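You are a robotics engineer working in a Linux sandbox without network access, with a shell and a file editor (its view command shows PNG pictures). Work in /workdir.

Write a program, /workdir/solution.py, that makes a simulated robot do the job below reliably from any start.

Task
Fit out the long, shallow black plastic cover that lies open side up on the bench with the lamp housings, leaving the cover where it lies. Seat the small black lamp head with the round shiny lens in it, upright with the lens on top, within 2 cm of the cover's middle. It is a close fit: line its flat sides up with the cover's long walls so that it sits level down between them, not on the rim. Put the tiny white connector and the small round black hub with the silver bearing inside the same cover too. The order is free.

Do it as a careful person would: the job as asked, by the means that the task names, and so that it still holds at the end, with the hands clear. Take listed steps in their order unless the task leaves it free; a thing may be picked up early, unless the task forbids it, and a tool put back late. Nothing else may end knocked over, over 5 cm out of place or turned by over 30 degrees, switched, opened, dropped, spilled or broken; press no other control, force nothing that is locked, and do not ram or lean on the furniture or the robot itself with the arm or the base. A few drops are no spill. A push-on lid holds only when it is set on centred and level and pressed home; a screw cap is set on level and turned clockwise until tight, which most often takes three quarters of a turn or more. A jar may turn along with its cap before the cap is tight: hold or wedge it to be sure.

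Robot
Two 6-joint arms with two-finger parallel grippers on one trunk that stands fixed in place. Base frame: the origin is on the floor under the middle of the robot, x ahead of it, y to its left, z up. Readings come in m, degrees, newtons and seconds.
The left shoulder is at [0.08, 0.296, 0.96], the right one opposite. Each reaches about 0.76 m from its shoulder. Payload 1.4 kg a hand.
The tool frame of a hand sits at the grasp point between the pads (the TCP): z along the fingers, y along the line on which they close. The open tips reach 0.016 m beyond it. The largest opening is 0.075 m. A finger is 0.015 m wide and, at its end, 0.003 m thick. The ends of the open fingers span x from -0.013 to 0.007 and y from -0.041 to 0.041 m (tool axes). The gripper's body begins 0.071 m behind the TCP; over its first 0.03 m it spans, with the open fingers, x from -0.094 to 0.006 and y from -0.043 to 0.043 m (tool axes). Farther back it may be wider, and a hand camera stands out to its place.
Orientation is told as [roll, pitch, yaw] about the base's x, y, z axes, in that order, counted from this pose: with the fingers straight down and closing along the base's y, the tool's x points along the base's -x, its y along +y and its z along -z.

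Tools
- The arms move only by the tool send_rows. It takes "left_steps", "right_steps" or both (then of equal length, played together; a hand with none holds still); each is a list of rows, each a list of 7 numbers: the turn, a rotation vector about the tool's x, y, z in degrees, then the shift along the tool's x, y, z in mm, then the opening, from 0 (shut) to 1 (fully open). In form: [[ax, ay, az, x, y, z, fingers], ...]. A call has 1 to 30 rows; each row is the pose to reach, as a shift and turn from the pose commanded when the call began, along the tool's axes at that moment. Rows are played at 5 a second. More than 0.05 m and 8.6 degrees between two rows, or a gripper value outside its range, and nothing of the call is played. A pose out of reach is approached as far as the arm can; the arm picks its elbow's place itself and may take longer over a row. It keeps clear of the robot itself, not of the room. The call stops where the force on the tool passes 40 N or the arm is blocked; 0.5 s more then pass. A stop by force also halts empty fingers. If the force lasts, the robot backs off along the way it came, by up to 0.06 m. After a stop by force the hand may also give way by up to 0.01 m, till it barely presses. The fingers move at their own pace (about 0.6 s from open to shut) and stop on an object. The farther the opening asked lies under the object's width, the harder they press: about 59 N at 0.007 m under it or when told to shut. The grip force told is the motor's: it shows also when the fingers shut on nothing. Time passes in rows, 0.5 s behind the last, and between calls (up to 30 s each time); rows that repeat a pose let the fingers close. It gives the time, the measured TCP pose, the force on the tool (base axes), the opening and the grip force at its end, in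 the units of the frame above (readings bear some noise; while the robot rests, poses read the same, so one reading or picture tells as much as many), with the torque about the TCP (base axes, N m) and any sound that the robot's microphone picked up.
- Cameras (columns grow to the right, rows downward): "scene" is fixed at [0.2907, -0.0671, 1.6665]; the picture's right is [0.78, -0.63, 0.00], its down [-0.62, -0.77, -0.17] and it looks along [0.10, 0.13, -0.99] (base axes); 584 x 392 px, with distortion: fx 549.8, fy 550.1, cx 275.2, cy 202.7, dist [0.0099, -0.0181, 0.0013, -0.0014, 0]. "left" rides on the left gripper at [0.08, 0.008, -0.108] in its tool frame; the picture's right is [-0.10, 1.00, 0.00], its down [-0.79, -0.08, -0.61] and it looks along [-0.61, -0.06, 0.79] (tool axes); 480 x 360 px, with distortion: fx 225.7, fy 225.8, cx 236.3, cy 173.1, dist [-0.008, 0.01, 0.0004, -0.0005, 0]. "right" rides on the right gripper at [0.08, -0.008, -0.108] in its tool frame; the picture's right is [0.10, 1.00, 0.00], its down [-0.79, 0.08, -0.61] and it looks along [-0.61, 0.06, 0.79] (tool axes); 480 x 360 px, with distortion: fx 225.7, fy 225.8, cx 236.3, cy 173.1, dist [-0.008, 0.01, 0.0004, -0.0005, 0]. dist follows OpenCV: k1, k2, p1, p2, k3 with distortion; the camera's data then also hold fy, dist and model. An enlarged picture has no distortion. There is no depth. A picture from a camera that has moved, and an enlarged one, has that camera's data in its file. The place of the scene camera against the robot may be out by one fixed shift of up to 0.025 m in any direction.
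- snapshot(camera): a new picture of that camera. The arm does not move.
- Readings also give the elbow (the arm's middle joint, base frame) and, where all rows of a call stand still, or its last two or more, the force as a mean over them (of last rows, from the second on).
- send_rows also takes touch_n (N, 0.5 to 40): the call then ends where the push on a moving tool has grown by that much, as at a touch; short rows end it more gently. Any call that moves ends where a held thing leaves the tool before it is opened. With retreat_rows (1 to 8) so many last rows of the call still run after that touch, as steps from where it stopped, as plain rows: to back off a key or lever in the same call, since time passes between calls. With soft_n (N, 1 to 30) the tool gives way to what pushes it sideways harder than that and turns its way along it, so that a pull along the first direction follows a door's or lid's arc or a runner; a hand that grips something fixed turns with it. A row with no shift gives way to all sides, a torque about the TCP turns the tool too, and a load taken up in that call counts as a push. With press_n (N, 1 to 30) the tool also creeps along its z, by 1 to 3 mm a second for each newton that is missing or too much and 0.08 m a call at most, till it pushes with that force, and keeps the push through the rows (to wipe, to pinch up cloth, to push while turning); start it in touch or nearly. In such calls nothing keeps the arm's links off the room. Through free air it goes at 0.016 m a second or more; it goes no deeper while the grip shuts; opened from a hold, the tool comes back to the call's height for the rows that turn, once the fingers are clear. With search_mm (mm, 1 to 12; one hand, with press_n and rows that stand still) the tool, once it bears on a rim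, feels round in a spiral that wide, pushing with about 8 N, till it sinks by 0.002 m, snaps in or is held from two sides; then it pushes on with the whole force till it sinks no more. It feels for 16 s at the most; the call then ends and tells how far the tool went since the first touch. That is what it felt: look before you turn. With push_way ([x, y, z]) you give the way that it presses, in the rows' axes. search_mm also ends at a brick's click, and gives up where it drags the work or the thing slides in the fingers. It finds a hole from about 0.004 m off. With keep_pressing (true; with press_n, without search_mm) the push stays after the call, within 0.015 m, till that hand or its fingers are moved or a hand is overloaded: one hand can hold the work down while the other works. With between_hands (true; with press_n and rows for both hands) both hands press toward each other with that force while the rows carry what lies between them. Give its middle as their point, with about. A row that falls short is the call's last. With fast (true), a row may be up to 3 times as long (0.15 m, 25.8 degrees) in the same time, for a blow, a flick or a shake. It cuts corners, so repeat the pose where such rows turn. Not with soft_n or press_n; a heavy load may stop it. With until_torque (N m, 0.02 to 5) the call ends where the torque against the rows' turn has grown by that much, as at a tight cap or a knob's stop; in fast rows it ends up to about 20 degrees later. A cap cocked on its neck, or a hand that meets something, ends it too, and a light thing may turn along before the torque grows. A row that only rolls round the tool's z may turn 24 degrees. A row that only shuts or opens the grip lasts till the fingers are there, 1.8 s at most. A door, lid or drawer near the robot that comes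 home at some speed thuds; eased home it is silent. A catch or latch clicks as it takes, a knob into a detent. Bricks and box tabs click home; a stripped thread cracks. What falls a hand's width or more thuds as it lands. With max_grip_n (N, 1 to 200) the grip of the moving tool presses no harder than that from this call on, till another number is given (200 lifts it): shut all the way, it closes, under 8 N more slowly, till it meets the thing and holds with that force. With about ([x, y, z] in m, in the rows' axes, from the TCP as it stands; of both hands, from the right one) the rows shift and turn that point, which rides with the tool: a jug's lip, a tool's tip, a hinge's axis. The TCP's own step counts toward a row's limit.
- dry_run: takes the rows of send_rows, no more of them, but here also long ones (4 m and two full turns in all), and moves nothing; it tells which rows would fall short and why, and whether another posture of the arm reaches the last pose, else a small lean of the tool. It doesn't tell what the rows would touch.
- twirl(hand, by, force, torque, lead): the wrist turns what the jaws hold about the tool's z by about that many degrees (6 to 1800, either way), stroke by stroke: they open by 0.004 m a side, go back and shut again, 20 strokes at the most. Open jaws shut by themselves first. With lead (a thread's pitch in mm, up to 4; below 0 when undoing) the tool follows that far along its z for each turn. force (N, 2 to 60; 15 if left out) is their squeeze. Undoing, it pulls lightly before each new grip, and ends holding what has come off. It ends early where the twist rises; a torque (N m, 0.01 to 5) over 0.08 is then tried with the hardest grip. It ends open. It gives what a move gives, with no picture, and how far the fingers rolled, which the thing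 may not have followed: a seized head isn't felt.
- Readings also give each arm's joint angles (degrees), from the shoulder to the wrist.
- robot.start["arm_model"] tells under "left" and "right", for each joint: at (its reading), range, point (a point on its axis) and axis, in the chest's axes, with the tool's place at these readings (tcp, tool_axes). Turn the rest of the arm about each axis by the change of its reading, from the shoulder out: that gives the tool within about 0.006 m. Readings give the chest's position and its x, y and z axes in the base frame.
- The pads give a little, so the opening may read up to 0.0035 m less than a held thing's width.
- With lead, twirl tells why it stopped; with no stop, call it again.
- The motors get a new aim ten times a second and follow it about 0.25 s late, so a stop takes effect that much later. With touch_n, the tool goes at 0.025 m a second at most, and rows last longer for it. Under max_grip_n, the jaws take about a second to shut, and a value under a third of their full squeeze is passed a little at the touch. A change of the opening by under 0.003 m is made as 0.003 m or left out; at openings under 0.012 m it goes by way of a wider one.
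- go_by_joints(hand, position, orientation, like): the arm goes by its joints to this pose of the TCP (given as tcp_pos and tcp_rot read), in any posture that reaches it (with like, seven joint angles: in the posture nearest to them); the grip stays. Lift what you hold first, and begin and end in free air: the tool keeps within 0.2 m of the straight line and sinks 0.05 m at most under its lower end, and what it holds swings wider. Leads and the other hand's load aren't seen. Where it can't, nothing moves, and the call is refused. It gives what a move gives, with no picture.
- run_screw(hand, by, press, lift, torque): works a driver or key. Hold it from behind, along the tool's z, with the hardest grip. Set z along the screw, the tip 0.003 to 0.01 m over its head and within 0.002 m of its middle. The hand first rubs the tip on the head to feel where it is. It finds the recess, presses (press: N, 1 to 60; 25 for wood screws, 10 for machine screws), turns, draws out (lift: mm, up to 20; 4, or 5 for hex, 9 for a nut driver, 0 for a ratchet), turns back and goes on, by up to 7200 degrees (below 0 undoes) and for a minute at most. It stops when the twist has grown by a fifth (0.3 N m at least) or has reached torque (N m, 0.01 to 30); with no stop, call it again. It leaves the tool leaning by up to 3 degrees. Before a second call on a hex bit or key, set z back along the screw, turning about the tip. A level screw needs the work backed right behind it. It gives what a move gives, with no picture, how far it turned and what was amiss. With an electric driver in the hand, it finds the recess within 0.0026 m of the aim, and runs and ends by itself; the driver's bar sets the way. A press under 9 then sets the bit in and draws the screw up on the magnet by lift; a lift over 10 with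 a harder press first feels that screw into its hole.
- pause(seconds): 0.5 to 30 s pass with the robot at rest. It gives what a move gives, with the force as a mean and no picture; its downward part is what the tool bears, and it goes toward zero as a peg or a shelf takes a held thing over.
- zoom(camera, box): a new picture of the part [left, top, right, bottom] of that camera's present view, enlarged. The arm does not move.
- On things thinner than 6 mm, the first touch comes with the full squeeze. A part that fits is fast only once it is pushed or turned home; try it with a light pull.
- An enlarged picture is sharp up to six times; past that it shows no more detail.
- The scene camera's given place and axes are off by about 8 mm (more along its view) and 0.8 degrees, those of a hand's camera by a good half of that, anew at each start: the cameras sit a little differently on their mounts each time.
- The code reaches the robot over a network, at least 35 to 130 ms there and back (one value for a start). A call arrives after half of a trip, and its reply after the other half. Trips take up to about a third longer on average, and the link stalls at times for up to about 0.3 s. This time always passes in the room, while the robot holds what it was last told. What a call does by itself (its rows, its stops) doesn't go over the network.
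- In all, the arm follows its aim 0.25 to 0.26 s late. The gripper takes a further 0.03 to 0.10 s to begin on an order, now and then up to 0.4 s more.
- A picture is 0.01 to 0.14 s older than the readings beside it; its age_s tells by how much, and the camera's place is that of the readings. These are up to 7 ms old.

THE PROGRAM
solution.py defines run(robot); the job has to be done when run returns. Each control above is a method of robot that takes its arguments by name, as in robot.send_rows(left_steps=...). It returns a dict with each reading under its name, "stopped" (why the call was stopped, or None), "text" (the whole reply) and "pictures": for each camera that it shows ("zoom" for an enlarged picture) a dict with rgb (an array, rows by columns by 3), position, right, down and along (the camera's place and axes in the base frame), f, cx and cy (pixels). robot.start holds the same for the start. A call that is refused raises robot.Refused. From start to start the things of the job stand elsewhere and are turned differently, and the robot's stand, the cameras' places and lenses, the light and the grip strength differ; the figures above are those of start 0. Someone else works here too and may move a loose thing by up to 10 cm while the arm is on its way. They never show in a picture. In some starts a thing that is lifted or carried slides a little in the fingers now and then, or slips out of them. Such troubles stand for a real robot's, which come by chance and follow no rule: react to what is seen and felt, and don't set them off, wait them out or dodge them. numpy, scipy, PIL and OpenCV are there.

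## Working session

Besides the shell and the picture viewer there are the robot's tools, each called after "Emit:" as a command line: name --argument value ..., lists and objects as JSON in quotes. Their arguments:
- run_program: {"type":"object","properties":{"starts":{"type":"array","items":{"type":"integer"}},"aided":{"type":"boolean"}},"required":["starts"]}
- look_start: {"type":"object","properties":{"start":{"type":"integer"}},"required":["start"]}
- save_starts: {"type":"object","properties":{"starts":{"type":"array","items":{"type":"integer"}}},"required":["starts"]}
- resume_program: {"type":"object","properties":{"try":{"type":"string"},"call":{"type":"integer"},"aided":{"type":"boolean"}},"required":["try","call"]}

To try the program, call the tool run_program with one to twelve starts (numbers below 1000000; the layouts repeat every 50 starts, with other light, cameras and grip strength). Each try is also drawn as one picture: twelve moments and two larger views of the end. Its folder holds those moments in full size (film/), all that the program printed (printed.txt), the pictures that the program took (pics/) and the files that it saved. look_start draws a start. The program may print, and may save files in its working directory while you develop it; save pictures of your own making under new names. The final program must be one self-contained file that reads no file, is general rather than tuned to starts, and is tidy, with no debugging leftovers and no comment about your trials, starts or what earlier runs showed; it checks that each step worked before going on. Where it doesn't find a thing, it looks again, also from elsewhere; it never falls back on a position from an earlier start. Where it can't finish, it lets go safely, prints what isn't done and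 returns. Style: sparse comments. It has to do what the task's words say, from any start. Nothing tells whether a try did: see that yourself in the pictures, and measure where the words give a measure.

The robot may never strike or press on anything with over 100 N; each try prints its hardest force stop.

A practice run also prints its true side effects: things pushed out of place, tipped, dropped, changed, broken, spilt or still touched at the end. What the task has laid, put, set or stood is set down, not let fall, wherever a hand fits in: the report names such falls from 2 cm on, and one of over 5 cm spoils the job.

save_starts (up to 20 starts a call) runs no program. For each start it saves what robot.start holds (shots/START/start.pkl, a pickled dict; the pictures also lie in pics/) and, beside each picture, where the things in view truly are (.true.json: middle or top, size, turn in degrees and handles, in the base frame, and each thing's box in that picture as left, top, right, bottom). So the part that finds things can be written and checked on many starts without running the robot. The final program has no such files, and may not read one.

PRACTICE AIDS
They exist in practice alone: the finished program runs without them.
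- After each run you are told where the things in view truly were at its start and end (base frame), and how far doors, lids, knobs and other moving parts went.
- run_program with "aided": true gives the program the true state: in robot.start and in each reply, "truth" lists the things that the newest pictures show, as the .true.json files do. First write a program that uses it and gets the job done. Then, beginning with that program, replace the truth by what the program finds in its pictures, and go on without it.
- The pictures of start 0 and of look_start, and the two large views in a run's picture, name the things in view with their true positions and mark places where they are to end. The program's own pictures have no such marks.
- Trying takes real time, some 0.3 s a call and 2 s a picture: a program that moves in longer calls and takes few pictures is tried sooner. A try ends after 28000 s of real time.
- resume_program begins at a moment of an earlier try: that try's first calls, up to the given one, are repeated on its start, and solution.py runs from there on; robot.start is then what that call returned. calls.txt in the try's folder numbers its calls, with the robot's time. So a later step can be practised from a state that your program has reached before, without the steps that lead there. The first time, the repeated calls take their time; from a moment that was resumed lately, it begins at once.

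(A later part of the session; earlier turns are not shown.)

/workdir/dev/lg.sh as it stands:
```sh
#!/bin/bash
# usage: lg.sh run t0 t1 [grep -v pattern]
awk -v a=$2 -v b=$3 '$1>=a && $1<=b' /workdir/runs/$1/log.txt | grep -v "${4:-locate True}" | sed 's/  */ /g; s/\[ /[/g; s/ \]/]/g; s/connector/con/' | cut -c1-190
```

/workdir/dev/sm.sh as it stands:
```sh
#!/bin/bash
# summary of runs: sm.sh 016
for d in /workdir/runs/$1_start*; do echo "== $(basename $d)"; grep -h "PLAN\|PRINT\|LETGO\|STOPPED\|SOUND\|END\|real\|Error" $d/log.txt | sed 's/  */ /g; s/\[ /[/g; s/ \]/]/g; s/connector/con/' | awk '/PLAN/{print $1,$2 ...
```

Emit:
run_program --starts '[1,2,3,13,15,16,31,32,29,20]' --aided true

```text
start 1: the program ran to its end; ended at 252 s after 239 calls; force stops 0; side effects: none; picture: runs/020_start1/film.png
truly, at the start (base frame, m): lamp head middle [0.377, -0.009, 0.778], turned -47.0 degrees; black yoke cover middle [0.567, -0.079, 0.761], turned 22.0 degrees; dropped connector middle [0.451, -0.153, 0.753], turned -54.0 degrees; red-dot spindle hub middle [0.506, 0.194, 0.761], turned -50.0 degrees; insulating tape middle [0.347, 0.148, 0.759], turned 45.0 degrees; red-dot hub bearing middle [0.506, 0.194, 0.775], slid to 0.0 (shut 0.0, open 0.007); black lamp housing middle [0.678, 0.131, 0.845], turned 31.0 degrees
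truly, at the end (base frame, m): lamp head middle [0.574, -0.071, 0.791], turned -68.0 degrees; black yoke cover middle [0.567, -0.079, 0.761], turned 22.0 degrees; dropped connector middle [0.515, -0.084, 0.757], turned 99.0 degrees; red-dot spindle hub middle [0.533, -0.108, 0.77], turned -55.0 degrees
truly, parts that move: red-dot hub bearing slides from 0 (shut) to 7 (open) mm: 0 at the start, 0 to 0 on the way, 0 at the end
251 done

start 2: the program ran to its end; ended at 263 s after 238 calls; force stops 0; side effects: none; picture: runs/020_start2/film.png
truly, at the start (base frame, m): lamp head middle [0.484, 0.062, 0.778], turned -147.0 degrees; black yoke cover middle [0.522, -0.102, 0.761], turned 82.0 degrees; dropped connector middle [0.326, 0.04, 0.753], turned 156.0 degrees; red-dot spindle hub middle [0.506, 0.175, 0.761], turned 112.0 degrees; insulating tape middle [0.347, 0.148, 0.759], turned 45.0 degrees; red-dot hub bearing middle [0.506, 0.175, 0.775], slid to 0.0 (shut 0.0, open 0.007); black lamp housing middle [0.678, 0.131, 0.845], turned 31.0 degrees
truly, at the end (base frame, m): lamp head middle [0.517, -0.092, 0.791], turned -97.0 degrees; black yoke cover middle [0.521, -0.102, 0.761], turned 83.0 degrees; dropped connector middle [0.499, -0.148, 0.757], turned 170.0 degrees; red-dot spindle hub middle [0.531, -0.144, 0.77], turned 71.0 degrees; black lamp housing middle [0.595, 0.529, 0.845], turned 55.0 degrees
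truly, parts that move: red-dot hub bearing slides from 0 (shut) to 7 (open) mm: 0 at the start, 0 to 0 on the way, 0 at the end
262 done

start 3: the program ran to its end; ended at 237 s after 234 calls; force stops 0; side effects: none; picture: runs/020_start3/film.png
truly, at the start (base frame, m): lamp head middle [0.354, 0.021, 0.778], turned -138.0 degrees; black yoke cover middle [0.518, -0.105, 0.761], turned -105.0 degrees; dropped connector middle [0.366, -0.102, 0.752], turned 163.0 degrees; red-dot spindle hub middle [0.468, 0.168, 0.761], turned 171.0 degrees; insulating tape middle [0.347, 0.148, 0.759], turned 45.0 degrees; red-dot hub bearing middle [0.468, 0.168, 0.775], slid to 0.0 (shut 0.0, open 0.007); black lamp housing middle [0.678, 0.131, 0.845], turned 31.0 degrees
truly, at the end (base frame, m): lamp head middle [0.509, -0.112, 0.791], turned -105.0 degrees; black yoke cover middle [0.516, -0.104, 0.761], turned -105.0 degrees; dropped connector middle [0.513, -0.057, 0.757], turned 161.0 degrees; red-dot spindle hub middle [0.541, -0.067, 0.77], turned -177.0 degrees
truly, parts that move: red-dot hub bearing slides from 0 (shut) to 7 (open) mm: 0 at the start, 0 to 0 on the way, 0 at the end
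236 done

start 13: the program ran to its end; ended at 293 s after 271 calls; force stops 0; side effects: none; picture: runs/020_start13/film.png
truly, at the start (base frame, m): lamp head middle [0.367, -0.011, 0.778], turned -103.0 degrees; black yoke cover middle [0.62, -0.115, 0.761], turned -128.0 degrees; dropped connector middle [0.552, 0.023, 0.753], turned -132.0 degrees; red-dot spindle hub middle [0.569, 0.218, 0.761], turned -113.0 degrees; insulating tape middle [0.417, 0.148, 0.759], turned 45.0 degrees; red-dot hub bearing middle [0.569, 0.218, 0.775], slid to 0.0 (shut 0.0, open 0.007)
truly, at the end (base frame, m): lamp head middle [0.611, -0.118, 0.791], turned -38.0 degrees; black yoke cover middle [0.62, -0.115, 0.761], turned -128.0 degrees; red-dot spindle hub middle [0.639, -0.073, 0.771], turned -179.0 degrees; black lamp housing middle [0.665, 0.529, 0.845], turned 55.0 degrees
truly, parts that move: red-dot hub bearing slides from 0 (shut) to 7 (open) mm: 0 at the start, 0 to 0 on the way, 0 at the end
292 done

start 15: the program ran to its end; ended at 451 s after 463 calls; force stops 0; side effects: none; picture: runs/020_start15/film.png
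truly, at the start (base frame, m): lamp head middle [0.537, 0.065, 0.778], turned 117.0 degrees; black yoke cover middle [0.52, -0.091, 0.761], turned 50.0 degrees; dropped connector middle [0.476, -0.039, 0.753], turned 169.0 degrees; red-dot spindle hub middle [0.671, 0.009, 0.761], turned -41.0 degrees; insulating tape middle [0.417, 0.148, 0.759], turned 45.0 degrees; red-dot hub bearing middle [0.671, 0.009, 0.775], slid to 0.0 (shut 0.0, open 0.007)
truly, at the end (base frame, m): lamp head middle [0.52, -0.078, 0.791], turned 141.0 degrees; black yoke cover middle [0.518, -0.087, 0.761], turned 52.0 degrees; dropped connector middle [0.475, -0.115, 0.757], turned 147.0 degrees; red-dot spindle hub middle [0.502, -0.131, 0.77], turned 63.0 degrees; black lamp housing middle [0.665, 0.529, 0.845], turned 55.0 degrees; insulating tape middle [0.417, 0.148, 0.759], turned 45.0 degrees
truly, parts that move: red-dot hub bearing slides from 0 (shut) to 7 (open) mm: 0 at the start, 0 to 0 on the way, 0 at the end
325 the lamp is not where it was
450 done

start 16: the program ran to its end; ended at 242 s after 241 calls; force stops 0; side effects: none; picture: runs/020_start16/film.png
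truly, at the start (base frame, m): lamp head middle [0.464, 0.103, 0.778], turned 118.0 degrees; black yoke cover middle [0.588, -0.045, 0.761], turned -105.0 degrees; dropped connector middle [0.393, -0.058, 0.752], turned 12.0 degrees; red-dot spindle hub middle [0.561, 0.147, 0.761], turned -59.0 degrees; insulating tape middle [0.382, 0.184, 0.759], turned 45.0 degrees; red-dot hub bearing middle [0.561, 0.147, 0.775], slid to 0.0 (shut 0.0, open 0.007); black lamp housing middle [0.713, 0.167, 0.845], turned 31.0 degrees
truly, at the end (base frame, m): lamp head middle [0.581, -0.054, 0.791], turned 160.0 degrees; black yoke cover middle [0.587, -0.045, 0.761], turned -106.0 degrees; dropped connector middle [0.587, 0.003, 0.757], turned -15.0 degrees; red-dot spindle hub middle [0.612, -0.009, 0.77], turned -60.0 degrees; black lamp housing middle [0.63, 0.564, 0.845], turned 55.0 degrees; insulating tape middle [0.382, 0.184, 0.759], turned 45.0 degrees
truly, parts that move: red-dot hub bearing slides from 0 (shut) to 7 (open) mm: 0 at the start, 0 to 0 on the way, 0 at the end
241 done

start 31: the program ran to its end; ended at 320 s after 288 calls; force stops 0; side effects: none; picture: runs/020_start31/film.png
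truly, at the start (base frame, m): lamp head middle [0.468, -0.061, 0.778], turned -145.0 degrees; black yoke cover middle [0.637, -0.009, 0.761], turned 173.0 degrees; dropped connector middle [0.426, -0.02, 0.753], turned 171.0 degrees; red-dot spindle hub middle [0.553, 0.143, 0.761], turned 76.0 degrees; insulating tape middle [0.417, 0.148, 0.759], turned 45.0 degrees; red-dot hub bearing middle [0.553, 0.143, 0.775], slid to 0.0 (shut 0.0, open 0.007)
truly, at the end (base frame, m): lamp head middle [0.634, -0.008, 0.791], turned -96.0 degrees; black yoke cover middle [0.64, -0.014, 0.761], turned 174.0 degrees; dropped connector middle [0.424, -0.021, 0.753], turned 169.0 degrees; red-dot spindle hub middle [0.581, -0.007, 0.778], turned 123.0 degrees
truly, parts that move: red-dot hub bearing slides from 0 (shut) to 7 (open) mm: 0 at the start, 0 to 0 on the way, 0 at the end
149 the connector does not go down into its place
319 not done: connector

start 32: the program ran to its end; ended at 307 s after 259 calls; force stops 0; side effects: none; picture: runs/020_start32/film.png
truly, at the start (base frame, m): lamp head middle [0.518, 0.089, 0.778], turned -53.0 degrees; black yoke cover middle [0.658, -0.05, 0.761], turned 13.0 degrees; dropped connector middle [0.489, -0.072, 0.753], turned 48.0 degrees; red-dot spindle hub middle [0.561, 0.208, 0.761], turned 139.0 degrees; insulating tape middle [0.417, 0.148, 0.759], turned 45.0 degrees; red-dot hub bearing middle [0.561, 0.208, 0.775], slid to 0.0 (shut 0.0, open 0.007); black lamp housing middle [0.748, 0.131, 0.845], turned 31.0 degrees
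truly, at the end (base frame, m): lamp head middle [0.669, -0.053, 0.791], turned -77.0 degrees; black yoke cover middle [0.658, -0.05, 0.761], turned 14.0 degrees; dropped connector middle [0.582, -0.086, 0.757], turned 36.0 degrees; red-dot spindle hub middle [0.614, -0.046, 0.77], turned 112.0 degrees; black lamp housing middle [0.665, 0.529, 0.845], turned 55.0 degrees
truly, parts that move: red-dot hub bearing slides from 0 (shut) to 7 (open) mm: 0 at the start, 0 to 0 on the way, 0 at the end
88 the connector is not where it was
306 done

start 29: the program ran to its end; ended at 237 s after 218 calls; force stops 0; side effects: none; picture: runs/020_start29/film.png
truly, at the start (base frame, m): lamp head middle [0.51, 0.046, 0.778], turned -54.0 degrees; black yoke cover middle [0.583, -0.016, 0.761], turned -139.0 degrees; dropped connector middle [0.482, -0.017, 0.753], turned 101.0 degrees; red-dot spindle hub middle [0.512, 0.16, 0.761], turned 145.0 degrees; insulating tape middle [0.417, 0.148, 0.759], turned 45.0 degrees; red-dot hub bearing middle [0.512, 0.16, 0.775], slid to 0.0 (shut 0.0, open 0.007); black lamp housing middle [0.748, 0.131, 0.845], turned 31.0 degrees
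truly, at the end (base frame, m): lamp head middle [0.574, -0.017, 0.791], turned -49.0 degrees; black yoke cover middle [0.583, -0.016, 0.761], turned -139.0 degrees; dropped connector middle [0.556, -0.022, 0.757], turned 133.0 degrees; red-dot spindle hub middle [0.608, 0.024, 0.77], turned 135.0 degrees; black lamp housing middle [0.665, 0.529, 0.845], turned 55.0 degrees
truly, parts that move: red-dot hub bearing slides from 0 (shut) to 7 (open) mm: 0 at the start, 0 to 0 on the way, 0 at the end
236 done

start 20: the program ran to its end; ended at 234 s after 229 calls; force stops 0; side effects: none; picture: runs/020_start20/film.png
truly, at the start (base frame, m): lamp head middle [0.385, 0.048, 0.778], turned 53.0 degrees; black yoke cover middle [0.6, -0.077, 0.761], turned 45.0 degrees; dropped connector middle [0.515, -0.008, 0.753], turned -102.0 degrees; red-dot spindle hub middle [0.466, 0.093, 0.761], turned -150.0 degrees; insulating tape middle [0.347, 0.148, 0.759], turned 45.0 degrees; red-dot hub bearing middle [0.466, 0.093, 0.775], slid to 0.0 (shut 0.0, open 0.007); black lamp housing middle [0.678, 0.131, 0.845], turned 31.0 degrees
truly, at the end (base frame, m): lamp head middle [0.603, -0.067, 0.791], turned 45.0 degrees; black yoke cover middle [0.6, -0.077, 0.761], turned 45.0 degrees; dropped connector middle [0.557, -0.1, 0.757], turned 143.0 degrees; red-dot spindle hub middle [0.58, -0.117, 0.77], turned 133.0 degrees; black lamp housing middle [0.595, 0.529, 0.845], turned 55.0 degrees; insulating tape middle [0.347, 0.148, 0.759], turned 45.0 degrees
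truly, parts that move: red-dot hub bearing slides from 0 (shut) to 7 (open) mm: 0 at the start, 0 to 0 on the way, 0 at the end
234 done
```

```bash
cd /workdir && dev/sm.sh 020 | grep -v "real"
```

```text
== 020_start1
59.8 PLAN con right 2.5 r[0. -5. -54.7] cover [-48.1 20.7 5.6] 0.038
 126.2 LETGO con [-48.7 20.1 5.1] r[-1.9 24.2 -103.8]  yaw 98.0 tilt 0 z [4. 10.] rel [-50.1 14.8 7.]
136.2 PLAN hub left 1.9 r[0. -45. -44.7] cover [-44. -9. 13.] 0.038
 181.0 LETGO hub [-44.1 -10.2 13.3] r[0.2 0.4 -33.1]  yaw -55.0 tilt 18 z [3. 38.] rel [-42.4 -14.2 20.]
192.4 PLAN lamp right 1.3 r[-0. -30. 42.3] cover [8.3 -0. 13.] 0.038
 241.2 LETGO lamp [8.6 5. 13.5] r[5.9 0.1 0.6]  yaw -68.0 tilt 4 z [11. 71.] rel [9.5 4.8 41.]
 251.1 PRINT done
 251.1 END con  yaw 99.0 tilt 0 z [4. 10.] rel [-50.1 14.8 7.]
 251.1 END hub  yaw -55.0 tilt 18 z [3. 38.] rel [-42.4 -14.2 20.]
 251.1 END lamp  yaw -68.0 tilt 4 z [11. 71.] rel [9.5 4.8 41.]
== 020_start13
58.6 PLAN con right 7.1 r[-0. -35. 48.1] cover [25. -17. 3.] 0.038
 116.1 LETGO con [25.8 -16.6 4.1] r[-1.7 0.4 99.7]  yaw 152.0 tilt 0 z [4. 10.] rel [25.3 -14.5 7.]
125.5 PLAN hub left 0.5 r[-0. -25. -39.6] None [520. -0. 750.] 0.038
 169.6 LETGO hub [-35.8 -153.1 -0.5] r[0.2 0.1 134.6]  yaw -108.0 tilt 0 z [0. 22.]
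179.0 PLAN hub right 2.1 r[0. -45. 78.] cover [-44. -9. 13.] 0.038
 223.9 LETGO hub [-43.7 -8.4 13.9] r[-1.5 -1. 61.9]  yaw -179.0 tilt 20 z [1. 41.] rel [-44.8 -10.9 21.]
233.8 PLAN lamp right 2.7 r[0. -40. -13.5] cover [6.8 0. 13.] 0.038
 282.3 LETGO lamp [7.2 -3.9 12.9] r[4.8 0. -179.7]  yaw -38.0 tilt 7 z [10. 72.] rel [8.5 -6. 41.]
 291.8 PRINT done
 291.8 END con  yaw 152.0 tilt 0 z [4. 10.] rel [25.9 -15.3 7.]
 291.8 END hub  yaw -179.0 tilt 20 z [1. 41.] rel [-44.8 -10.9 21.]
 291.8 END lamp  yaw -38.0 tilt 6 z [10. 71.] rel [7.9 -5.2 41.]
== 020_start15
59.0 PLAN con right 1.5 r[-0. -15. -9.4] cover [-48.9 16.1 3.4] 0.038
 115.9 LETGO con [-49.2 13.7 11.4] r[0.1 -4.8 -85.]  yaw 146.0 tilt 0 z [4. 10.] rel [-49. 16.4 7.]
125.7 PLAN lamp left 1.0 r[-0. -40. -62.8] cover [8. 0. 13.] 0.038
 169.6 LETGO lamp [7.8 4.3 13.6] r[4.3 -0.5 -0.]  yaw 141.0 tilt 13 z [7. 74.] rel [6.5 7.8 40.]
179.6 PLAN hub left 3.2 r[-0. -50. -24.7] None [400. 30. 750.] 0.038
 227.9 LETGO hub [8.7 154.7 -0.] r[-0.4 0.1 -49.8]  yaw -39.0 tilt 0 z [0. 22.]
236.8 PLAN hub right 3.1 r[0. -25. -16.4] cover [-44. -9. 13.] 0.038
 297.3 LETGO hub [-43.3 -11.1 12.3] r[-1.2 0.1 49.3]  yaw 61.0 tilt 4 z [11. 36.] rel [-44.3 -8.9 23.]
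307.0 PLAN lamp right 0.8 r[15.1 -28.3 47.7] cover [7.4 0. 13.] 0.038
 324.9 PRINT the lamp is not where it was
332.5 PLAN lamp right 1.1 r[15.5 -29.7 46.2] cover [7.5 -0. 13.] 0.038
 383.2 LETGO lamp [6. 6.2 16.2] r[5.1 -0.2 -0.1]  yaw 142.0 tilt 20 z [4. 76.] rel [11. 8.6 40.]
392.6 PLAN lamp right 0.9 r[-20.5 -24.1 60.1] cover [7.7 -0. 13.] 0.038
 440.7 LETGO lamp [7.1 5. 13.4] r[6. 0.4 -0.3]  yaw 141.0 tilt 3 z [12. 70.] rel [8.3 4. 41.]
 449.9 PRINT done
 449.9 END con  yaw 147.0 tilt 0 z [4. 10.] rel [-48.5 16.6 7.]
 449.9 END hub  yaw 63.0 tilt 17 z [3. 38.] rel [-44.5 -14.5 20.]
 449.9 END lamp  yaw 141.0 tilt 3 z [12. 70.] rel [8.3 4. 41.]
== 020_start16
57.6 PLAN con left 4.6 r[0. -15. 13.8] cover [-49.1 -13.8 4.5] 0.038
 121.5 LETGO con [-48.5 -9.1 6.2] r[-0.9 -20.9 90.9]  yaw -15.0 tilt 0 z [4. 10.] rel [-46.4 -12.4 7.]
131.2 PLAN hub left 2.2 r[0. -40. -31.7] cover [-44. 9. 13.] 0.038
 170.1 LETGO hub [-43.8 8.1 12.7] r[0.4 0.1 107.6]  yaw -59.0 tilt 18 z [1. 40.] rel [-41.5 14.1 20.]
179.7 PLAN lamp right 3.0 r[0. -45. 32.8] cover [10. -0. 13.] 0.038
 231.6 LETGO lamp [10.4 -3.3 13.9] r[4.8 -0.4 -179.4]  yaw 160.0 tilt 1 z [12. 70.] rel [10.3 -3.3 41.]
 241.1 PRINT done
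 241.1 END con  yaw -15.0 tilt 0 z [4. 10.] rel [-46.1 -13.2 7.]
 241.1 END hub  yaw -60.0 tilt 18 z [1. 39.] rel [-41.5 14.1 20.]
 241.1 END lamp  yaw 160.0 tilt 2 z [12. 70.] rel [10.3 -3.3 41.]
== 020_start2
61.5 PLAN con right 1.3 r[0. -5. -24.7] cover [-49.1 14.6 4.6] 0.038
 121.3 LETGO con [-49.2 14.6 5.1] r[-0.2 14.9 87.1]  yaw 169.0 tilt 0 z [4. 10.] rel [-48.8 16.4 7.]
130.9 PLAN hub right 2.9 r[0. -50. 46.8] cover [-44. -9. 13.] 0.038
 190.2 LETGO hub [-43.1 -10. 13.5] r[1.7 0.5 -125.]  yaw 71.0 tilt 18 z [3. 38.] rel [-40.6 -14.1 20.]
199.5 PLAN lamp right 0.8 r[0. -30. 32.4] cover [9.4 0. 13.] 0.038
 251.4 LETGO lamp [11.1 4.9 14.] r[4.6 -0.7 0.8]  yaw -97.0 tilt 4 z [11. 71.] rel [9.4 5.2 41.]
 261.5 PRINT done
 261.5 END con  yaw 170.0 tilt 0 z [4. 10.] rel [-48.3 16.2 7.]
 261.5 END hub  yaw 71.0 tilt 17 z [3. 38.] rel [-40.5 -15. 20.]
 261.5 END lamp  yaw -97.0 tilt 5 z [10. 71.] rel [9.4 5.2 41.]
== 020_start20
57.2 PLAN con right 4.0 r[-0. -30. 78.1] cover [-49. 17. 3.] 0.038
 114.0 LETGO con [-48.9 14.6 15.8] r[1.4 -0.1 -82.1]  yaw 143.0 tilt 0 z [4. 10.] rel [-46. 14.8 7.]
123.6 PLAN hub right 1.3 r[0. -35. 59.9] cover [-44. -9. 13.] 0.038
 168.6 LETGO hub [-44.1 -9.1 13.] r[-0.1 0.7 -114.3]  yaw 133.0 tilt 18 z [4. 37.] rel [-41.7 -13.4 20.]
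177.9 PLAN lamp right 2.0 r[0. -40. 54.] cover [8.8 0. 13.] 0.038
 223.8 LETGO lamp [10.1 4.1 13.8] r[0. 5. -89.2]  yaw 45.0 tilt 5 z [10. 71.] rel [9.2 4.9 41.]
 233.5 PRINT done
 233.5 END con  yaw 143.0 tilt 0 z [4. 10.] rel [-46.7 14.1 7.]
 233.5 END hub  yaw 133.0 tilt 17 z [4. 37.] rel [-42.4 -14.1 20.]
 233.5 END lamp  yaw 45.0 tilt 5 z [10. 71.] rel [9.2 4.9 41.]
== 020_start29
57.7 PLAN con left 6.3 r[0. -15. -77.6] cover [25. -14.5 4.1] 0.038
 119.5 LETGO con [24.6 -14.6 5.4] r[-0.9 14.8 -88.6]  yaw 133.0 tilt 0 z [4. 10.] rel [24.3 -13.2 7.]
130.3 PLAN hub left 1.2 r[0. -40. -32.8] cover [-44. -9. 13.] 0.038
 170.7 LETGO hub [-43.4 -9.1 12.8] r[-0.3 -0.2 129.2]  yaw 135.0 tilt 18 z [4. 37.] rel [-44.5 -13. 20.]
180.3 PLAN lamp right 1.7 r[0. -35. 36.4] cover [8. -0. 13.] 0.038
 226.2 LETGO lamp [7.4 -3. 13.1] r[5.3 -0.3 -179.5]  yaw -49.0 tilt 5 z [10. 71.] rel [7.4 -5.1 41.]
 236.0 PRINT done
 236.0 END con  yaw 133.0 tilt 0 z [4. 10.] rel [24.3 -13.2 7.]
 236.0 END hub  yaw 135.0 tilt 18 z [4. 37.] rel [-45.1 -13.8 20.]
 236.0 END lamp  yaw -49.0 tilt 5 z [10. 71.] rel [7.4 -5.1 41.]
== 020_start3
58.9 PLAN con right 1.6 r[0. -5. -17.4] cover [-48.9 -13.9 5.1] 0.038
 115.5 LETGO con [-46.8 -16.2 5.7] r[0.8 19.9 -91.4]  yaw 160.0 tilt 0 z [4. 10.] rel [-45.6 -15.3 7.]
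125.0 PLAN hub left 1.9 r[-0. -40. -47.8] cover [-44. 9. 13.] 0.038
 172.5 LETGO hub [-43.4 8.7 13.] r[-0.4 -0. 115.7]  yaw -177.0 tilt 18 z [2. 39.] rel [-42.9 13.3 20.]
183.2 PLAN lamp right 1.0 r[0. -25. 41.5] cover [8.6 -0. 13.] 0.038
 227.3 LETGO lamp [9.3 -4.7 13.2] r[5.3 -0. -179.5]  yaw -105.0 tilt 4 z [11. 71.] rel [9.5 -4.7 41.]
 236.4 PRINT done
 236.4 END con  yaw 161.0 tilt 0 z [4. 10.] rel [-44.6 -15.1 7.]
 236.4 END hub  yaw -177.0 tilt 17 z [2. 38.] rel [-42.2 14.6 20.]
 236.4 END lamp  yaw -105.0 tilt 4 z [11. 71.] rel [9.5 -4.7 41.]
== 020_start31
58.2 PLAN con left 11.6 r[0. -40. -10.9] cover [23.6 18. 12.] 0.038
 149.0 PRINT the con does not go down into its place
 169.1 LETGO con [206.5 39.1 13.4] r[-0.1 0.8 -3.9]  yaw 169.0 tilt 0 z [0. 6.]
178.2 PLAN lamp left 2.6 r[0. -50. -56.5] cover [8. -0. 13.] 0.038
 239.7 LETGO lamp [6.7 -4.3 12.1] r[0.9 -5.5 -89.8]  yaw -96.0 tilt 5 z [10. 71.] rel [6.6 -5.3 41.]
249.9 PLAN hub left 17.5 r[0. -40. -62.3] cover [60. 0. 17.] 0.074
 307.8 LETGO hub [59.7 -0.3 17.1] r[0.2 -0.1 -125.4]  yaw 123.0 tilt 0 z [17. 39.] rel [59.4 -0.8 28.]
318.9 NO PLAN          
 318.9 PRINT not done: con
 318.9 END con  yaw 169.0 tilt 0 z [0. 6.]
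 318.9 END hub  yaw 123.0 tilt 0 z [17. 39.] rel [59.4 -0.8 28.]
 318.9 END lamp  yaw -96.0 tilt 6 z [10. 71.] rel [6.6 -5.3 41.]
== 020_start32
60.6 PLAN con right 7.5 r[0. -10. 48.3] cover [-77.8 -16. 13.4] 0.038
 88.1 PRINT the con is not where it was
97.5 PLAN hub left 3.2 r[0. -45. -9.7] cover [-44. 9. 13.] 0.038
 158.1 LETGO hub [-42.9 8. 13.1] r[0.1 0.4 -35.8]  yaw 112.0 tilt 18 z [3. 38.] rel [-42. 13.8 20.]
169.4 PLAN con right 8.3 r[0. -10. 50.4] cover [-77.8 -16. 13.4] 0.038
 235.4 LETGO con [-79. -17.2 12.6] r[0.6 -14.7 23.9]  yaw 36.0 tilt 0 z [4. 10.] rel [-83.4 -16.3 7.]
245.1 PLAN lamp right 4.0 r[0. -55. 39.3] cover [8.5 0. 13.] 0.038
 295.6 LETGO lamp [9.9 -3.4 14.4] r[-3.1 -0.2 1.]  yaw -77.0 tilt 7 z [9. 72.] rel [9.9 -5.6 41.]
 305.6 PRINT done
 305.6 END con  yaw 36.0 tilt 0 z [4. 10.] rel [-82.5 -16.5 7.]
 305.6 END hub  yaw 112.0 tilt 17 z [3. 38.] rel [-41.7 14.5 20.]
 305.6 END lamp  yaw -77.0 tilt 7 z [9. 72.] rel [9.9 -5.6 41.]
```

```bash
cd /workdir && dev/lg.sh 020_start31 95 170 'locate True\|grip\|fit .* connector' | cut -c1-170
```

```text
 95.5 trim [-3.7 2.7 -1.9]
 97.2 move #60 l [431.4 -15.9 14.3] r[0.3 -40.1 -10.5] miss [-0.5 0.3 2.5] [-0. 0.2 -0.2] open 23.4 F [-4.3, 3.4, 3.6]
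 97.2 sink short 1.2
 101.1 jaws 0 0.0111 3.7
 102.7 jaws 0 0.0105 22.3
 104.2 jaws 0 0.0105 22.2
 106.2 move #69 l [432.5 -16.1 56.7] r[0. -40. -12.4] miss [1.7 -2.8 1.9] [-0.5 -0.3 0.2] open 10.5 F [-1.1, -0.3, -2.3]
 108.8 move #72 l [470. 43.7 56.5] r[-0.6 -42. -17.3] miss [1.5 -1.7 1.1] [0.1 -0.4 -0.1] open 10.5 F [2.2, -5.0, -1.2]
 111.3 move #75 l [543.2 12.2 56.1] r[-1. -46. -30.6] miss [0.1 0.3 1.1] [-0.2 -0.2 0.] open 10.5 F [-4.4, 2.4, 2.3]
 114.1 move #78 l [616.4 -19.3 48.6] r[0. -50. -45.] miss [2.3 0.3 1.1] [-0.3 -0.3 0.2] open 10.5 F [-6.3, 3.3, 1.2]
 114.1 fit #18 cover 0.87 [649. -11.1 -0.2] r[-0.1 -0.1 171.6] moved [0.5 -0.6 -0.2] | true [637. -9.] yaw 173.0 tilt 0 z [0. 22.]
 116.8 trim [-1.2 0. -6.3]
 116.8 fit #21 cover 0.87 [648.9 -11.1 -0.1] r[-0.1 -0. 171.6] moved [0.4 -0.6 -0.1] | true [637. -9.] yaw 173.0 tilt 0 z [0. 22.]
 119.5 move #86 l [616.8 -19.6 27.6] r[-1.9 -50.6 -43.4] miss [-0. -0.1 0.8] [-0. 0. -0.2] open 10.5 F [-0.4, 0.4, 1.5]
 119.5 fit #24 cover 0.89 [649. -10.9 0.2] r[-0. -0. 171.5] moved [0.5 -0.4 0.2] | true [637. -9.] yaw 173.0 tilt 0 z [0. 22.]
 121.8 move #89 l [617.1 -18.9 12.4] r[-1.9 -50.4 -43.7] miss [1.7 -0.6 8.1] [-0.3 -0.6 0.1] open 10.5 F [-4.2, 1.9, 7.4]
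 121.8 fit #27 cover 0.83 [648.7 -11.3 0.1] r[-0.2 -0.2 171.6] moved [0.2 -0.8 0.1] | true [638. -10.] yaw 173.0 tilt 0 z [0. 22.]
 124.1 move #92 l [616.9 -19.2 9.8] r[-1.7 -51.3 -43.8] miss [3.4 -2.6 12.5] [-0.5 -0.9 -0.2] open 10.5 F [-0.7, 1.4, 4.7]
 124.1 fit #30 cover 0.69 [648.8 -11.3 0.6] r[-0.1 -0. 171.5] moved [0.4 -0.8 0.6] | true [638. -11.] yaw 173.0 tilt 0 z [0. 22.]
 124.1 sink short 8.0
 125.8 move #95 l [617. -19.2 34.] r[0. -50. -45.] miss [-1.6 1.5 -4.1] [0.4 0.4 -0.] open 10.5 F [9.1, -4.3, -4.4]
 125.8 fit #33 cover 0.89 [649.2 -11.6 0.5] r[-0. -0. 171.6] moved [0.8 -1.1 0.5] | true [638. -11.] yaw 173.0 tilt 0 z [0. 22.]
 127.5 move #98 l [617.2 -19.4 34.] r[0. -50. -44.9] miss [-0.8 1.4 -1.2] [0.1 0.2 0.] open 10.5 F [-0.3, 0.7, -2.2]
 127.5 fit #36 cover 0.89 [649.3 -11.7 0.3] r[-0.1 -0.1 171.7] moved [0.8 -1.2 0.3] | true [638. -11.] yaw 173.0 tilt 0 z [0. 22.]
 129.2 trim [0.8 -1.7 2.3]
 129.2 fit #39 cover 0.87 [649.3 -11.9 0.3] r[-0.2 -0.1 171.6] moved [0.8 -1.4 0.3] | true [638. -11.] yaw 173.0 tilt 0 z [0. 22.]
 130.8 trim [-2.5 2.3 -3.5]
 130.8 fit #42 cover 0.87 [649. -12.3 0.2] r[-0.1 -0.1 171.4] moved [0.6 -1.8 0.2] | true [638. -11.] yaw 173.0 tilt 0 z [0. 22.]
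 133.1 move #107 l [617.2 -19.8 18.9] r[0. -50.6 -45.] miss [-0.6 0.5 2.2] [0.1 0.2 0.1] open 10.5 F [-0.3, 0.8, 1.5]
 133.1 fit #45 cover 0.82 [649.5 -11.3 0.3] r[-0.3 -0.1 171.9] moved [1.1 -0.8 0.3] | true [638. -11.] yaw 173.0 tilt 0 z [0. 22.]
 135.3 move #110 l [617.5 -19.5 12.4] r[-0.2 -50.5 -44.9] miss [2.5 0.3 8.6] [-0.4 -0.6 -0.1] open 10.5 F [-11.3, 5.4, 4.6]
 135.3 fit #48 cover 0.87 [649.3 -11.6 0.4] r[-0.3 -0.1 171.8] moved [0.9 -1.1 0.4] | true [639. -11.] yaw 173.0 tilt 0 z [0. 22.]
 137.4 move #113 l [617.4 -19.6 9.8] r[0.1 -51.4 -45.2] miss [4. -3.5 11.7] [-0.8 -1. -0.1] open 10.5 F [3.5, -2.4, 3.4]
 137.4 fit #51 cover 0.67 [648.7 -11.4 0.7] r[-0.2 0. 171.5] moved [0.2 -0.9 0.7] | true [639. -12.] yaw 173.0 tilt 0 z [0. 22.]
 137.4 sink short 7.8
 139.3 move #116 l [616.9 -19.3 34.] r[0. -50. -45.] miss [-2.8 2.8 -9.] [0.5 0.8 -0.] open 10.5 F [0.1, 0.6, -2.8]
 139.3 fit #54 cover 0.79 [649.3 -11.6 0.8] r[-0.1 0.1 171.6] moved [0.8 -1.1 0.8] | true [639. -12.] yaw 173.0 tilt 0 z [0. 22.]
 141.0 move #119 l [617.2 -19.5 34.] r[0. -50. -44.8] miss [3.1 0.3 6.4] [-0.4 -0.8 0.1] open 10.5 F [3.5, -1.0, -1.7]
 141.0 fit #57 cover 0.84 [648.7 -12.1 0.7] r[-0.1 0. 171.7] moved [0.3 -1.5 0.7] | true [639. -12.] yaw 173.0 tilt 0 z [0. 22.]
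 142.6 trim [-3.7 -0.5 -6.2]
 142.6 fit #60 cover 0.85 [648.9 -12.2 0.5] r[-0. -0.1 171.7] moved [0.4 -1.7 0.5] | true [639. -12.] yaw 173.0 tilt 0 z [0. 22.]
 145.1 move #125 l [617.1 -19.9 19.] r[-0. -50.1 -45.2] miss [1.2 0.6 4.3] [-0.4 -0.2 0.1] open 10.5 F [-0.9, 1.0, 1.8]
 145.1 locate False 63 shift [0. 0. 0.] turn [0. 0. 0.] sd [0.4 0.4 0.3 1.7 1.7 1.4]
 145.1 fit #64 cover 0.80 [649.1 -10.1 -2.4] r[-0.6 -0.4 171.5] moved [0.6 0.4 -2.4] | true [639. -12.] yaw 173.0 tilt 0 z [0. 22.]
 147.1 move #128 l [616.7 -18.5 12.3] r[-0.6 -51.2 -44.7] miss [2.8 -1.6 9.2] [-0.4 -0.6 0.] open 10.5 F [-2.6, 1.1, 3.7]
 147.1 locate False 67 shift [0. 0. 0.] turn [0. 0. 0.] sd [0.4 0.4 0.4 2.1 2.1 1.7]
 147.1 fit #68 cover 0.81 [651.7 -16. -0.3] r[-0.5 0.2 171.7] moved [3.2 -5.5 -0.3] | true [639. -12.] yaw 173.0 tilt 0 z [0. 22.]
 149.0 move #131 l [616.9 -19. 9.7] r[-1.1 -52. -44.3] miss [3.9 -0.8 12.5] [-0.5 -1. -0.] open 10.5 F [-5.8, 4.6, 3.6]
 149.0 locate False 71 shift [0. 0. 0.] turn [0. 0. 0.] sd [0.5 0.5 0.5 2.5 2.5 2.]
 149.0 fit #72 cover 0.76 [646.3 -10.6 0.7] r[-0.6 -0.1 171.4] moved [-2.2 -0. 0.7] | true [640. -14.] yaw 174.0 tilt 0 z [0. 22.]
 149.0 sink short 8.1
 149.0 PRINT the con does not go down into its place
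 150.8 move #134 l [622.9 -19.7 39.5] r[-1.2 -53.4 -44.1] miss [-0.3 0.1 -1.6] [0.3 0.3 0.1] open 10.5 F [-0.4, 0.7, -3.4]
 153.7 move #137 l [544.9 12.6 40.3] r[-1.9 -47.6 -30.] miss [4.3 -2.4 7.] [-0.7 -0.8 -0.2] open 10.5 F [6.0, -3.4, -2.1]
 156.6 move #140 l [467.4 44.7 41.1] r[-0.6 -42. -17.3] miss [2.3 -1.4 6.4] [-0.6 -0.6 -0.1] open 10.5 F [3.7, -1.2, -1.8]
 159.3 move #143 l [429.3 -15.1 41.4] r[0. -40. -12.4] miss [-0.4 -0.9 -0.6] [0.1 -0. -0.1] open 10.5 F [-2.8, 4.1, 1.0]
 161.2 move #146 l [429.3 -15.1 18.4] r[-0. -40. -12.4] miss [0.8 0.7 0.] [-0. -0.2 0.2] open 10.5 F [1.2, -1.5, 0.3]
 163.4 move #149 l [429.3 -15.1 1.9] r[0.1 -40.1 -12.3] miss [0.2 -0.5 13.8] [-0.1 -0.3 -0.1] open 10.5 F [-3.7, 2.1, 10.4]
 165.7 move #152 l [429.3 -15.1 -0.6] r[0.2 -40.4 -12.5] miss [0.7 -1.5 17.4] [-0.1 -0.3 -0.] open 10.5 F [-6.4, 3.7, 11.4]
 165.7 sink short 13.4
 169.1 jaws 0.018500000000000003 0.0186 0.1
 169.1 LETGO con [206.5 39.1 13.4] r[-0.1 0.8 -3.9] | true [424. -21.] yaw 169.0 tilt 0 z [0. 6.]
```

```bash
cd /workdir && dev/lg.sh 020_start15 155 180 'locate True\|fit .* cover' | cut -c1-200 | awk '/fit/{ if (++n%2) next} {print}'; echo; dev/lg.sh 020_start15 345 393 'locate True\|fit .* cover' | cut -c1-200 | awk '/fit/{ if (++n%2) next} {print}'
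```

```text
 156.4 move #133 l [515.2 -66.7 81.] r[-0. -40. -40.1] miss [-0.3 -0.5 -5.2] [0.1 0.5 -0.1] open 55.5 F [-9.7, 8.1, -1.3]
 156.4 fit #44 lamp 0.74 [519.7 -68.6 31.] r[0.9 -1.3 49.6] moved [-1.6 0.9 -0.] | true [527. -85.] yaw 140.0 tilt 2 z [29. 87.] rel [7.7 -1.4 58.]
 156.4 grip [22.5 -0. 37.3] in cover [9.7 0.3 31.] r[0.9 -1.3 -0.2]
 156.4 fit #47 lamp 0.72 [520.7 -69.1 30.6] r[1. -1.5 49.6] moved [-0.8 0.4 -0.3] | true [527. -85.] yaw 140.0 tilt 1 z [29. 88.] rel [7.7 -1.4 58.]
 156.4 grip [22.5 -0. 37.3] in cover [10.2 0.1 30.9] r[1. -1.5 -0.3]
 158.7 move #138 l [517.4 -68.8 75.4] r[0. -36. -40.1] miss [0.8 0.5 0.1] [-0.2 -0.6 0.2] open 55.5 F [-5.8, 5.6, -1.4]
 158.7 fit #50 lamp 0.70 [518.9 -71.8 32.1] r[3.4 -0.3 49.9] moved [-1. 0.4 -0.2] | true [526. -88.] yaw 141.0 tilt 3 z [31. 90.] rel [4.7 -2.5 60.]
 158.7 grip [22.5 -0. 37.3] in cover [6.9 -0.5 32.3] r[3.4 -0.3 -0.1]
 161.2 move #141 l [516.9 -68.6 60.3] r[0.4 -36.6 -40.4] miss [-0.8 -1. 1.] [-0.1 0.2 -0.1] open 55.5 F [0.6, -0.8, 0.6]
 161.2 fit #53 lamp 0.68 [518.6 -72.6 18.2] r[3.4 -0.2 50.1] moved [-0.5 -0.2 -0.1] | true [525. -88.] yaw 141.0 tilt 3 z [17. 76.] rel [4.1 -1.8 46.]
 161.2 grip [22.5 -0. 37.3] in cover [6.3 0.3 18.3] r[3.4 -0.2 0.2]
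 163.0 trim [-4.1 5.6 -5.3]
 163.0 fit #56 lamp 0.69 [513.9 -67.6 14.7] r[4.7 -0.4 49.9] moved [-0.9 0.4 0.1] | true [522. -84.] yaw 141.0 tilt 5 z [11. 72.] rel [5.1 1.6 42.]
 163.0 grip [22.5 -0. 37.3] in cover [6.6 5.8 14.6] r[4.7 -0.4 -0.4]
 164.9 move #147 l [512.1 -64.3 54.9] r[0.5 -35.3 -40.4] miss [1.6 -2.4 3.6] [-0.4 -0.3 -0.1] open 55.5 F [1.4, -2.3, -1.5]
 164.9 fit #59 lamp 0.67 [516.8 -68.7 13.7] r[4.3 -0.2 49.8] moved [-0. -0.1 -0.1] | true [524. -84.] yaw 141.0 tilt 4 z [11. 71.] rel [6.4 0. 41.]
 164.9 grip [22.5 -0. 37.3] in cover [7.5 3.8 13.8] r[4.3 -0.2 -0.5]
 164.9 sink short 0.8
 166.9 trim [-2.1 2.5 -0.8]
 166.9 fit #62 lamp 0.70 [516. -67.9 13.5] r[4.3 -0.5 50.1] moved [-0.6 0. -0.1] | true [523. -83.] yaw 141.0 tilt 4 z [11. 71.] rel [6.6 1.4 41.]
 166.9 grip [22.5 -0. 37.3] in cover [7.8 4.3 13.6] r[4.3 -0.5 -0.]
 169.6 jaws 0.0675 0.0676 0.0
 169.6 LETGO lamp [7.8 4.3 13.6] r[4.3 -0.5 -0.] | true [518. -79.] yaw 141.0 tilt 13 z [7. 74.] rel [6.5 7.8 40.]
 171.6 move #154 l [503.8 -57.8 126.9] r[0.7 -35.7 -40.4] miss [4. -2. 5.6] [-0.6 -0.9 0.1] open 67.6 F [6.4, -6.1, -0.3]
 178.8 move #157 l [272.1 512.1 270.] r[0. -25. 45.] miss [0. 0.4 4.7] [0.8 -0.7 -0.4] open 67.6 F [1.8, 2.0, 2.0]
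 179.6 mosaic #64
 179.6 fit #-1 lamp 0.62 [512.5 -60. 12.5] r[10.6 -1.2 51.6] moved [0.5 4.3 0.3] | true [518. -79.] yaw 141.0 tilt 13 z [7. 74.] rel [6.5 7.8 40.]
 179.6 fit #-1 con 0.75 [469.8 -102.6 3.] r[2.1 -3.4 -33.7] moved [-0.7 0.7 0.4] | true [476. -116.] yaw 146.0 tilt 0 z [4. 10.] rel [-48.7 17.2 7.]
 179.6 survey {'con': True, 'hub': False, 'lamp': False} rise 0.032849875223579406
 179.6 cover [513.9 -76.1 0.] r[0. 0. 50.7] [0. 0. 0.] r[0. 0. 0.] | true [520. -89.] yaw 51.0 tilt 0 z [0. 22.]
 179.6 hub [665.1 22.1 0.] r[0. 0. 0.] [171.8 -54.8 0.] r[0. 0. -50.7] | true [671. 9.] yaw -41.0 tilt 0 z [0. 22.]
 179.6 con [469.8 -102.6 3.] r[2.1 -3.4 -33.7] [-48.4 17.3 3.] r[2.1 -3.4 -84.4] | true [476. -116.] yaw 146.0 tilt 0 z [4. 10.] rel [-48.7 17.2 7.]
 179.6 lamp [512.5 -60. 12.5] r[10.6 -1.2 51.6] [11.7 11.3 12.5] r[10.6 -1.2 0.9] | true [518. -79.] yaw 141.0 tilt 13 z [7. 74.] rel [6.5 7.8 40.]
 179.6 PLAN hub left cost 3.2 [659.1 24.8 26.9] r[-0. -50. -24.7] None [400. 30. 750.] height 0.038 via [0.5 0.1]

 345.0 move #320 r [491.7 -81.9 154.] r[15.5 -29.7 46.2] miss [0.1 0.2 3.] [-0. -0.3 -0.2] open 74.9 F [-6.1, 0.0, -1.6]
 345.0 fit #138 lamp 0.58 [508.1 -60.9 14.4] r[11.9 1.8 57.9] moved [-3. -1.3 2.] | true [521. -75.] yaw 141.0 tilt 16 z [6. 75.] rel [11.5 8. 40.]
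 347.6 move #323 r [514.2 -68.6 101.2] r[13.6 -27.6 50.9] miss [-0.5 0.3 -0.3] [0.1 0.1 -0.1] open 74.9 F [-7.6, -2.6, 0.1]
 347.6 fit #140 lamp 0.51 [512.4 -63.3 14.] r[12.2 2.2 54.8] moved [1.2 -3.7 1.6] | true [521. -75.] yaw 141.0 tilt 16 z [6. 75.] rel [11.5 8. 40.]
 349.5 move #326 r [518.4 -70.6 100.] r[12.1 -26. 49.2] miss [0.2 1. -0.1] [0. -0.1 0.1] open 74.9 F [-6.4, -2.1, -0.3]
 349.5 fit #142 lamp 0.50 [511.7 -64.2 14.9] r[11.6 3.3 54.3] moved [0.6 -4.6 2.5] | true [521. -75.] yaw 141.0 tilt 16 z [6. 75.] rel [11.5 8. 40.]
 351.9 move #329 r [517.4 -71. 56.9] r[13. -26. 47.8] miss [1. 1.3 4.2] [0.3 0.2 0.] open 74.9 F [0.8, 0.4, 2.3]
 351.9 fit #144 lamp 0.55 [513.9 -59.2 13.2] r[11.9 3. 53.8] moved [2.7 0.4 0.8] | true [520. -74.] yaw 141.0 tilt 21 z [4. 76.] rel [11.7 9.4 40.]
 353.7 move #332 r [519. -69.1 57.] r[11.7 -25.4 50.8] miss [-1.5 3.9 4.1] [0.8 0.3 0.1] open 74.9 F [-7.6, -2.2, 1.2]
 353.7 fit #146 lamp 0.56 [513.4 -61.1 13.7] r[11.3 4.4 54.7] moved [2.2 -1.5 1.3] | true [521. -74.] yaw 141.0 tilt 20 z [4. 76.] rel [12.3 8.7 40.]
 356.6 jaws 0 0.0559 33.8
 356.6 fit #148 lamp 0.53 [513.7 -64.8 14.8] r[11.2 3.5 56.4] moved [3.6 -3.2 -0.2] | true [525. -77.] yaw 139.0 tilt 8 z [9. 72.] rel [12.5 3.7 41.]
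 356.6 grip [26.2 -0. 50.9] in cover [8.4 12. 15.] r[11.2 3.5 5.7]
 358.5 move #338 r [520.4 -68. 94.3] r[11.7 -26.7 52.4] miss [-2.1 -2.3 -7.4] [-0.6 0.7 -0.4] open 53.2 F [2.3, 0.1, -3.0]
 358.5 fit #150 lamp 0.56 [510. -64.8 26.5] r[10.8 3.9 58.] moved [1.9 0.5 -3.1] | true [522. -78.] yaw 142.0 tilt 2 z [23. 81.] rel [8.9 3.2 52.]
 358.5 grip [26.2 -0. 50.9] in cover [4.2 11.1 29.6] r[10.8 3.9 7.3]
 360.6 move #341 r [518.5 -71.1 94.8] r[7.8 -30. 48.4] miss [-0.7 -0.5 -2.4] [-0.2 0.1 0.4] open 53.2 F [5.3, 0.7, -1.0]
 360.6 fit #152 lamp 0.56 [516.4 -65.9 33.7] r[6.7 -0.2 52.6] moved [1.6 0.2 -2.7] | true [526. -80.] yaw 136.0 tilt 7 z [26. 92.] rel [9.8 -1.2 59.]
 360.6 grip [26.2 -0. 50.9] in cover [7.9 5.6 36.4] r[6.7 -0.2 1.9]
 362.5 move #344 r [517.1 -71.9 95.2] r[0. -30. 50.8] miss [-1.8 -0.5 -0.8] [0. 0.4 -0.1] open 53.2 F [6.2, 1.8, -0.7]
 362.5 fit #154 lamp 0.60 [518.1 -70.5 36.1] r[0.4 0.1 50.7] moved [2.1 -0.7 -2.1] | true [526. -82.] yaw 135.0 tilt 13 z [26. 97.] rel [8.2 -2.4 61.]
 362.5 grip [26.2 -0. 50.9] in cover [5.8 2.1 38.3] r[0.4 0.1 -0.]
 362.5 fit #158 lamp 0.60 [517.7 -71. 35.] r[0.3 0.4 50.8] moved [2. -0.6 -2.2] | true [526. -82.] yaw 135.0 tilt 13 z [26. 97.] rel [8.2 -2.4 61.]
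 362.5 grip [26.2 -0. 50.9] in cover [4.2 1.7 37.2] r[0.3 0.4 0.4]
 365.1 move #349 r [520.4 -73.6 89.] r[4.6 -29.9 48.] miss [-0.4 0. 0.2] [-0.3 0. -0.1] open 53.2 F [-6.3, -1.1, -0.7]
 365.1 fit #162 lamp 0.58 [520.5 -67.8 30.7] r[3.7 0. 50.4] moved [1.9 -0.7 -2.1] | true [529. -80.] yaw 134.0 tilt 10 z [22. 90.] rel [11.7 -3.6 56.]
 365.1 grip [26.2 -0. 50.9] in cover [9.3 1.5 32.8] r[3.7 0. -0.2]
 367.0 trim [0. -2.3 -0.8]
 367.0 fit #166 lamp 0.61 [519.9 -68.2 25.7] r[3.5 0.6 50.] moved [1.1 1. -5.4] | true [530. -82.] yaw 134.0 tilt 10 z [21. 89.] rel [10.7 -5.6 55.]
 367.0 grip [27.6 -0.5 56.3] in cover [9.7 -0.3 25.7] r[3.5 0.6 -1.]
 368.8 move #355 r [518.6 -75.4 94.4] r[4.6 -29.9 48.7] miss [-1.8 -1.1 -5.] [-0.6 0.7 -0.2] open 53.2 F [3.4, 1.9, -3.5]
 368.8 fit #170 lamp 0.58 [515.9 -71.2 26.1] r[4.2 1. 51.] moved [0.2 -0.1 -0.1] | true [526. -85.] yaw 135.0 tilt 9 z [22. 88.] rel [5.9 -4.3 55.]
 368.8 grip [27.6 -0.5 56.3] in cover [4.7 1.3 26.2] r[4.2 1. 0.5]
 370.6 trim [2.8 1.3 5.8]
 370.6 fit #174 lamp 0.56 [519.9 -69.5 30.] r[3.8 0.1 51.] moved [0.1 0.5 -0.5] | true [530. -84.] yaw 135.0 tilt 10 z [25. 93.] rel [9.1 -6.8 59.]
 370.6 grip [27.6 -0.5 56.3] in cover [8.2 -1.1 30.5] r[3.8 0.1 0.8]
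 372.9 move #361 r [518.7 -75.3 79.4] r[4.3 -29.8 48.8] miss [0.8 -0.7 1.9] [0.2 -0.3 -0.] open 53.2 F [0.4, 1.3, 2.4]
 372.9 fit #177 lamp 0.58 [520.2 -70.7 17.5] r[3.7 -0.3 50.8] moved [0.2 -0.3 -2.] | true [529. -85.] yaw 135.0 tilt 10 z [14. 83.] rel [8.5 -6. 49.]
 372.9 grip [27.6 -0.5 56.3] in cover [7.8 -1.7 19.5] r[3.7 -0.3 -0.2]
 374.8 trim [-6.9 5.2 -6.5]
 374.8 fit #181 lamp 0.57 [513.7 -66. 17.7] r[5.1 -0.3 51.4] moved [0.3 1.6 -0.9] | true [523. -82.] yaw 135.0 tilt 8 z [14. 81.] rel [7.2 0.5 48.]
 374.8 grip [27.6 -0.5 56.3] in cover [5.3 5.1 18.6] r[5.1 -0.3 -0.2]
 376.8 move #367 r [514.4 -71.4 73.8] r[5.9 -30.1 48.4] miss [-0.9 -0.7 4.6] [0. 0.2 0.1] open 53.2 F [-3.2, -0.5, 3.0]
 376.8 fit #185 lamp 0.58 [513. -67.9 16.5] r[5.3 -0.2 51.3] moved [0.1 -0.7 0.4] | true [523. -82.] yaw 135.0 tilt 8 z [12. 79.] rel [6.4 -0.1 45.]
 376.8 grip [27.6 -0.5 56.3] in cover [5.3 5.9 16.2] r[5.3 -0.2 0.1]
 378.8 move #370 r [514.7 -71.5 71.3] r[6.1 -30. 48.3] miss [-0.5 -1.6 7.1] [-0.1 -0.1 -0.1] open 53.2 F [-1.9, -1.7, 2.9]
 378.8 fit #189 lamp 0.56 [513.8 -67. 16.] r[5.2 -0.3 51.2] moved [0.7 -0.3 -0.5] | true [524. -81.] yaw 135.0 tilt 8 z [12. 79.] rel [7.8 -0.2 45.]
 378.8 grip [27.6 -0.5 56.3] in cover [6.1 6.2 16.5] r[5.2 -0.3 -0.1]
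 378.8 sink short 3.5
 380.7 trim [0.3 1.6 -3.5]
 380.7 fit #193 lamp 0.57 [513.9 -66.7 16.1] r[5.1 -0.2 51.1] moved [0.5 -0.3 -0.1] | true [524. -81.] yaw 135.0 tilt 9 z [12. 79.] rel [7.8 -0.2 45.]
 380.7 grip [27.6 -0.5 56.3] in cover [6. 6.2 16.2] r[5.1 -0.2 -0.1]
 383.2 jaws 0.0652 0.0654 0.1
 383.2 LETGO lamp [6. 6.2 16.2] r[5.1 -0.2 -0.1] | true [519. -73.] yaw 142.0 tilt 20 z [4. 76.] rel [11. 8.6 40.]
 385.2 move #377 r [505.6 -77. 149.2] r[5.6 -30.7 48.4] miss [4.8 1.7 6.] [1. -1.4 -0.2] open 65.4 F [5.1, 1.4, 1.0]
 385.2 fit #195 lamp 0.76 [521. -65.3 13.9] r[-19.2 -0.6 51.5] moved [7.7 1.1 0.9] | true [519. -73.] yaw 142.0 tilt 20 z [4. 76.] rel [11. 8.6 40.]
 391.8 move #380 r [272.1 -512.1 270.] r[-0. -25. -45.] miss [-0.8 -0.9 0.] [-0.3 0.1 -0.4] open 65.4 F [-1.4, 2.9, -2.9]
 392.6 mosaic #196
 392.6 fit #-1 hub 0.78 [493.1 -114.8 11.9] r[21.6 -0.1 50.9] moved [0.9 1. 0.2] | true [503. -131.] yaw 63.0 tilt 17 z [3. 38.] rel [-44.5 -14.5 20.]
 392.6 survey {'con': True, 'hub': True, 'lamp': False} rise 0.032849875223579406
 392.6 cover [513.8 -74.3 0.] r[0. 0. 52.1] [0. 0. 0.] r[0. 0. 0.] | true [519. -87.] yaw 52.0 tilt 0 z [0. 22.]
 392.6 con [468.6 -100.6 3.2] r[2.5 -5.5 -33.] [-48.5 19.5 3.2] r[2.5 -5.5 -85.1] | true [476. -115.] yaw 147.0 tilt 0 z [4. 10.] rel [-48.5 16.6 7.]
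 392.6 hub [493.1 -114.8 11.9] r[21.6 -0.1 50.9] [-44.7 -8.5 11.9] r[21.6 -0.1 -1.2] | true [503. -131.] yaw 63.0 tilt 17 z [3. 38.] rel [-44.5 -14.5 20.]
 392.6 lamp [520.9 -65.3 14.1] r[-18.6 -0.5 51.6] [11.4 -0.2 14.1] r[-18.6 -0.5 -0.6] | true [519. -73.] yaw 142.0 tilt 20 z [4. 76.] rel [11. 8.6 40.]
 392.6 PLAN lamp right cost 0.9 [507.5 -60.2 54.9] r[-20.5 -24.1 60.1] cover [7.7 -0. 13.] height 0.038 via [0.5 -0.1]
```

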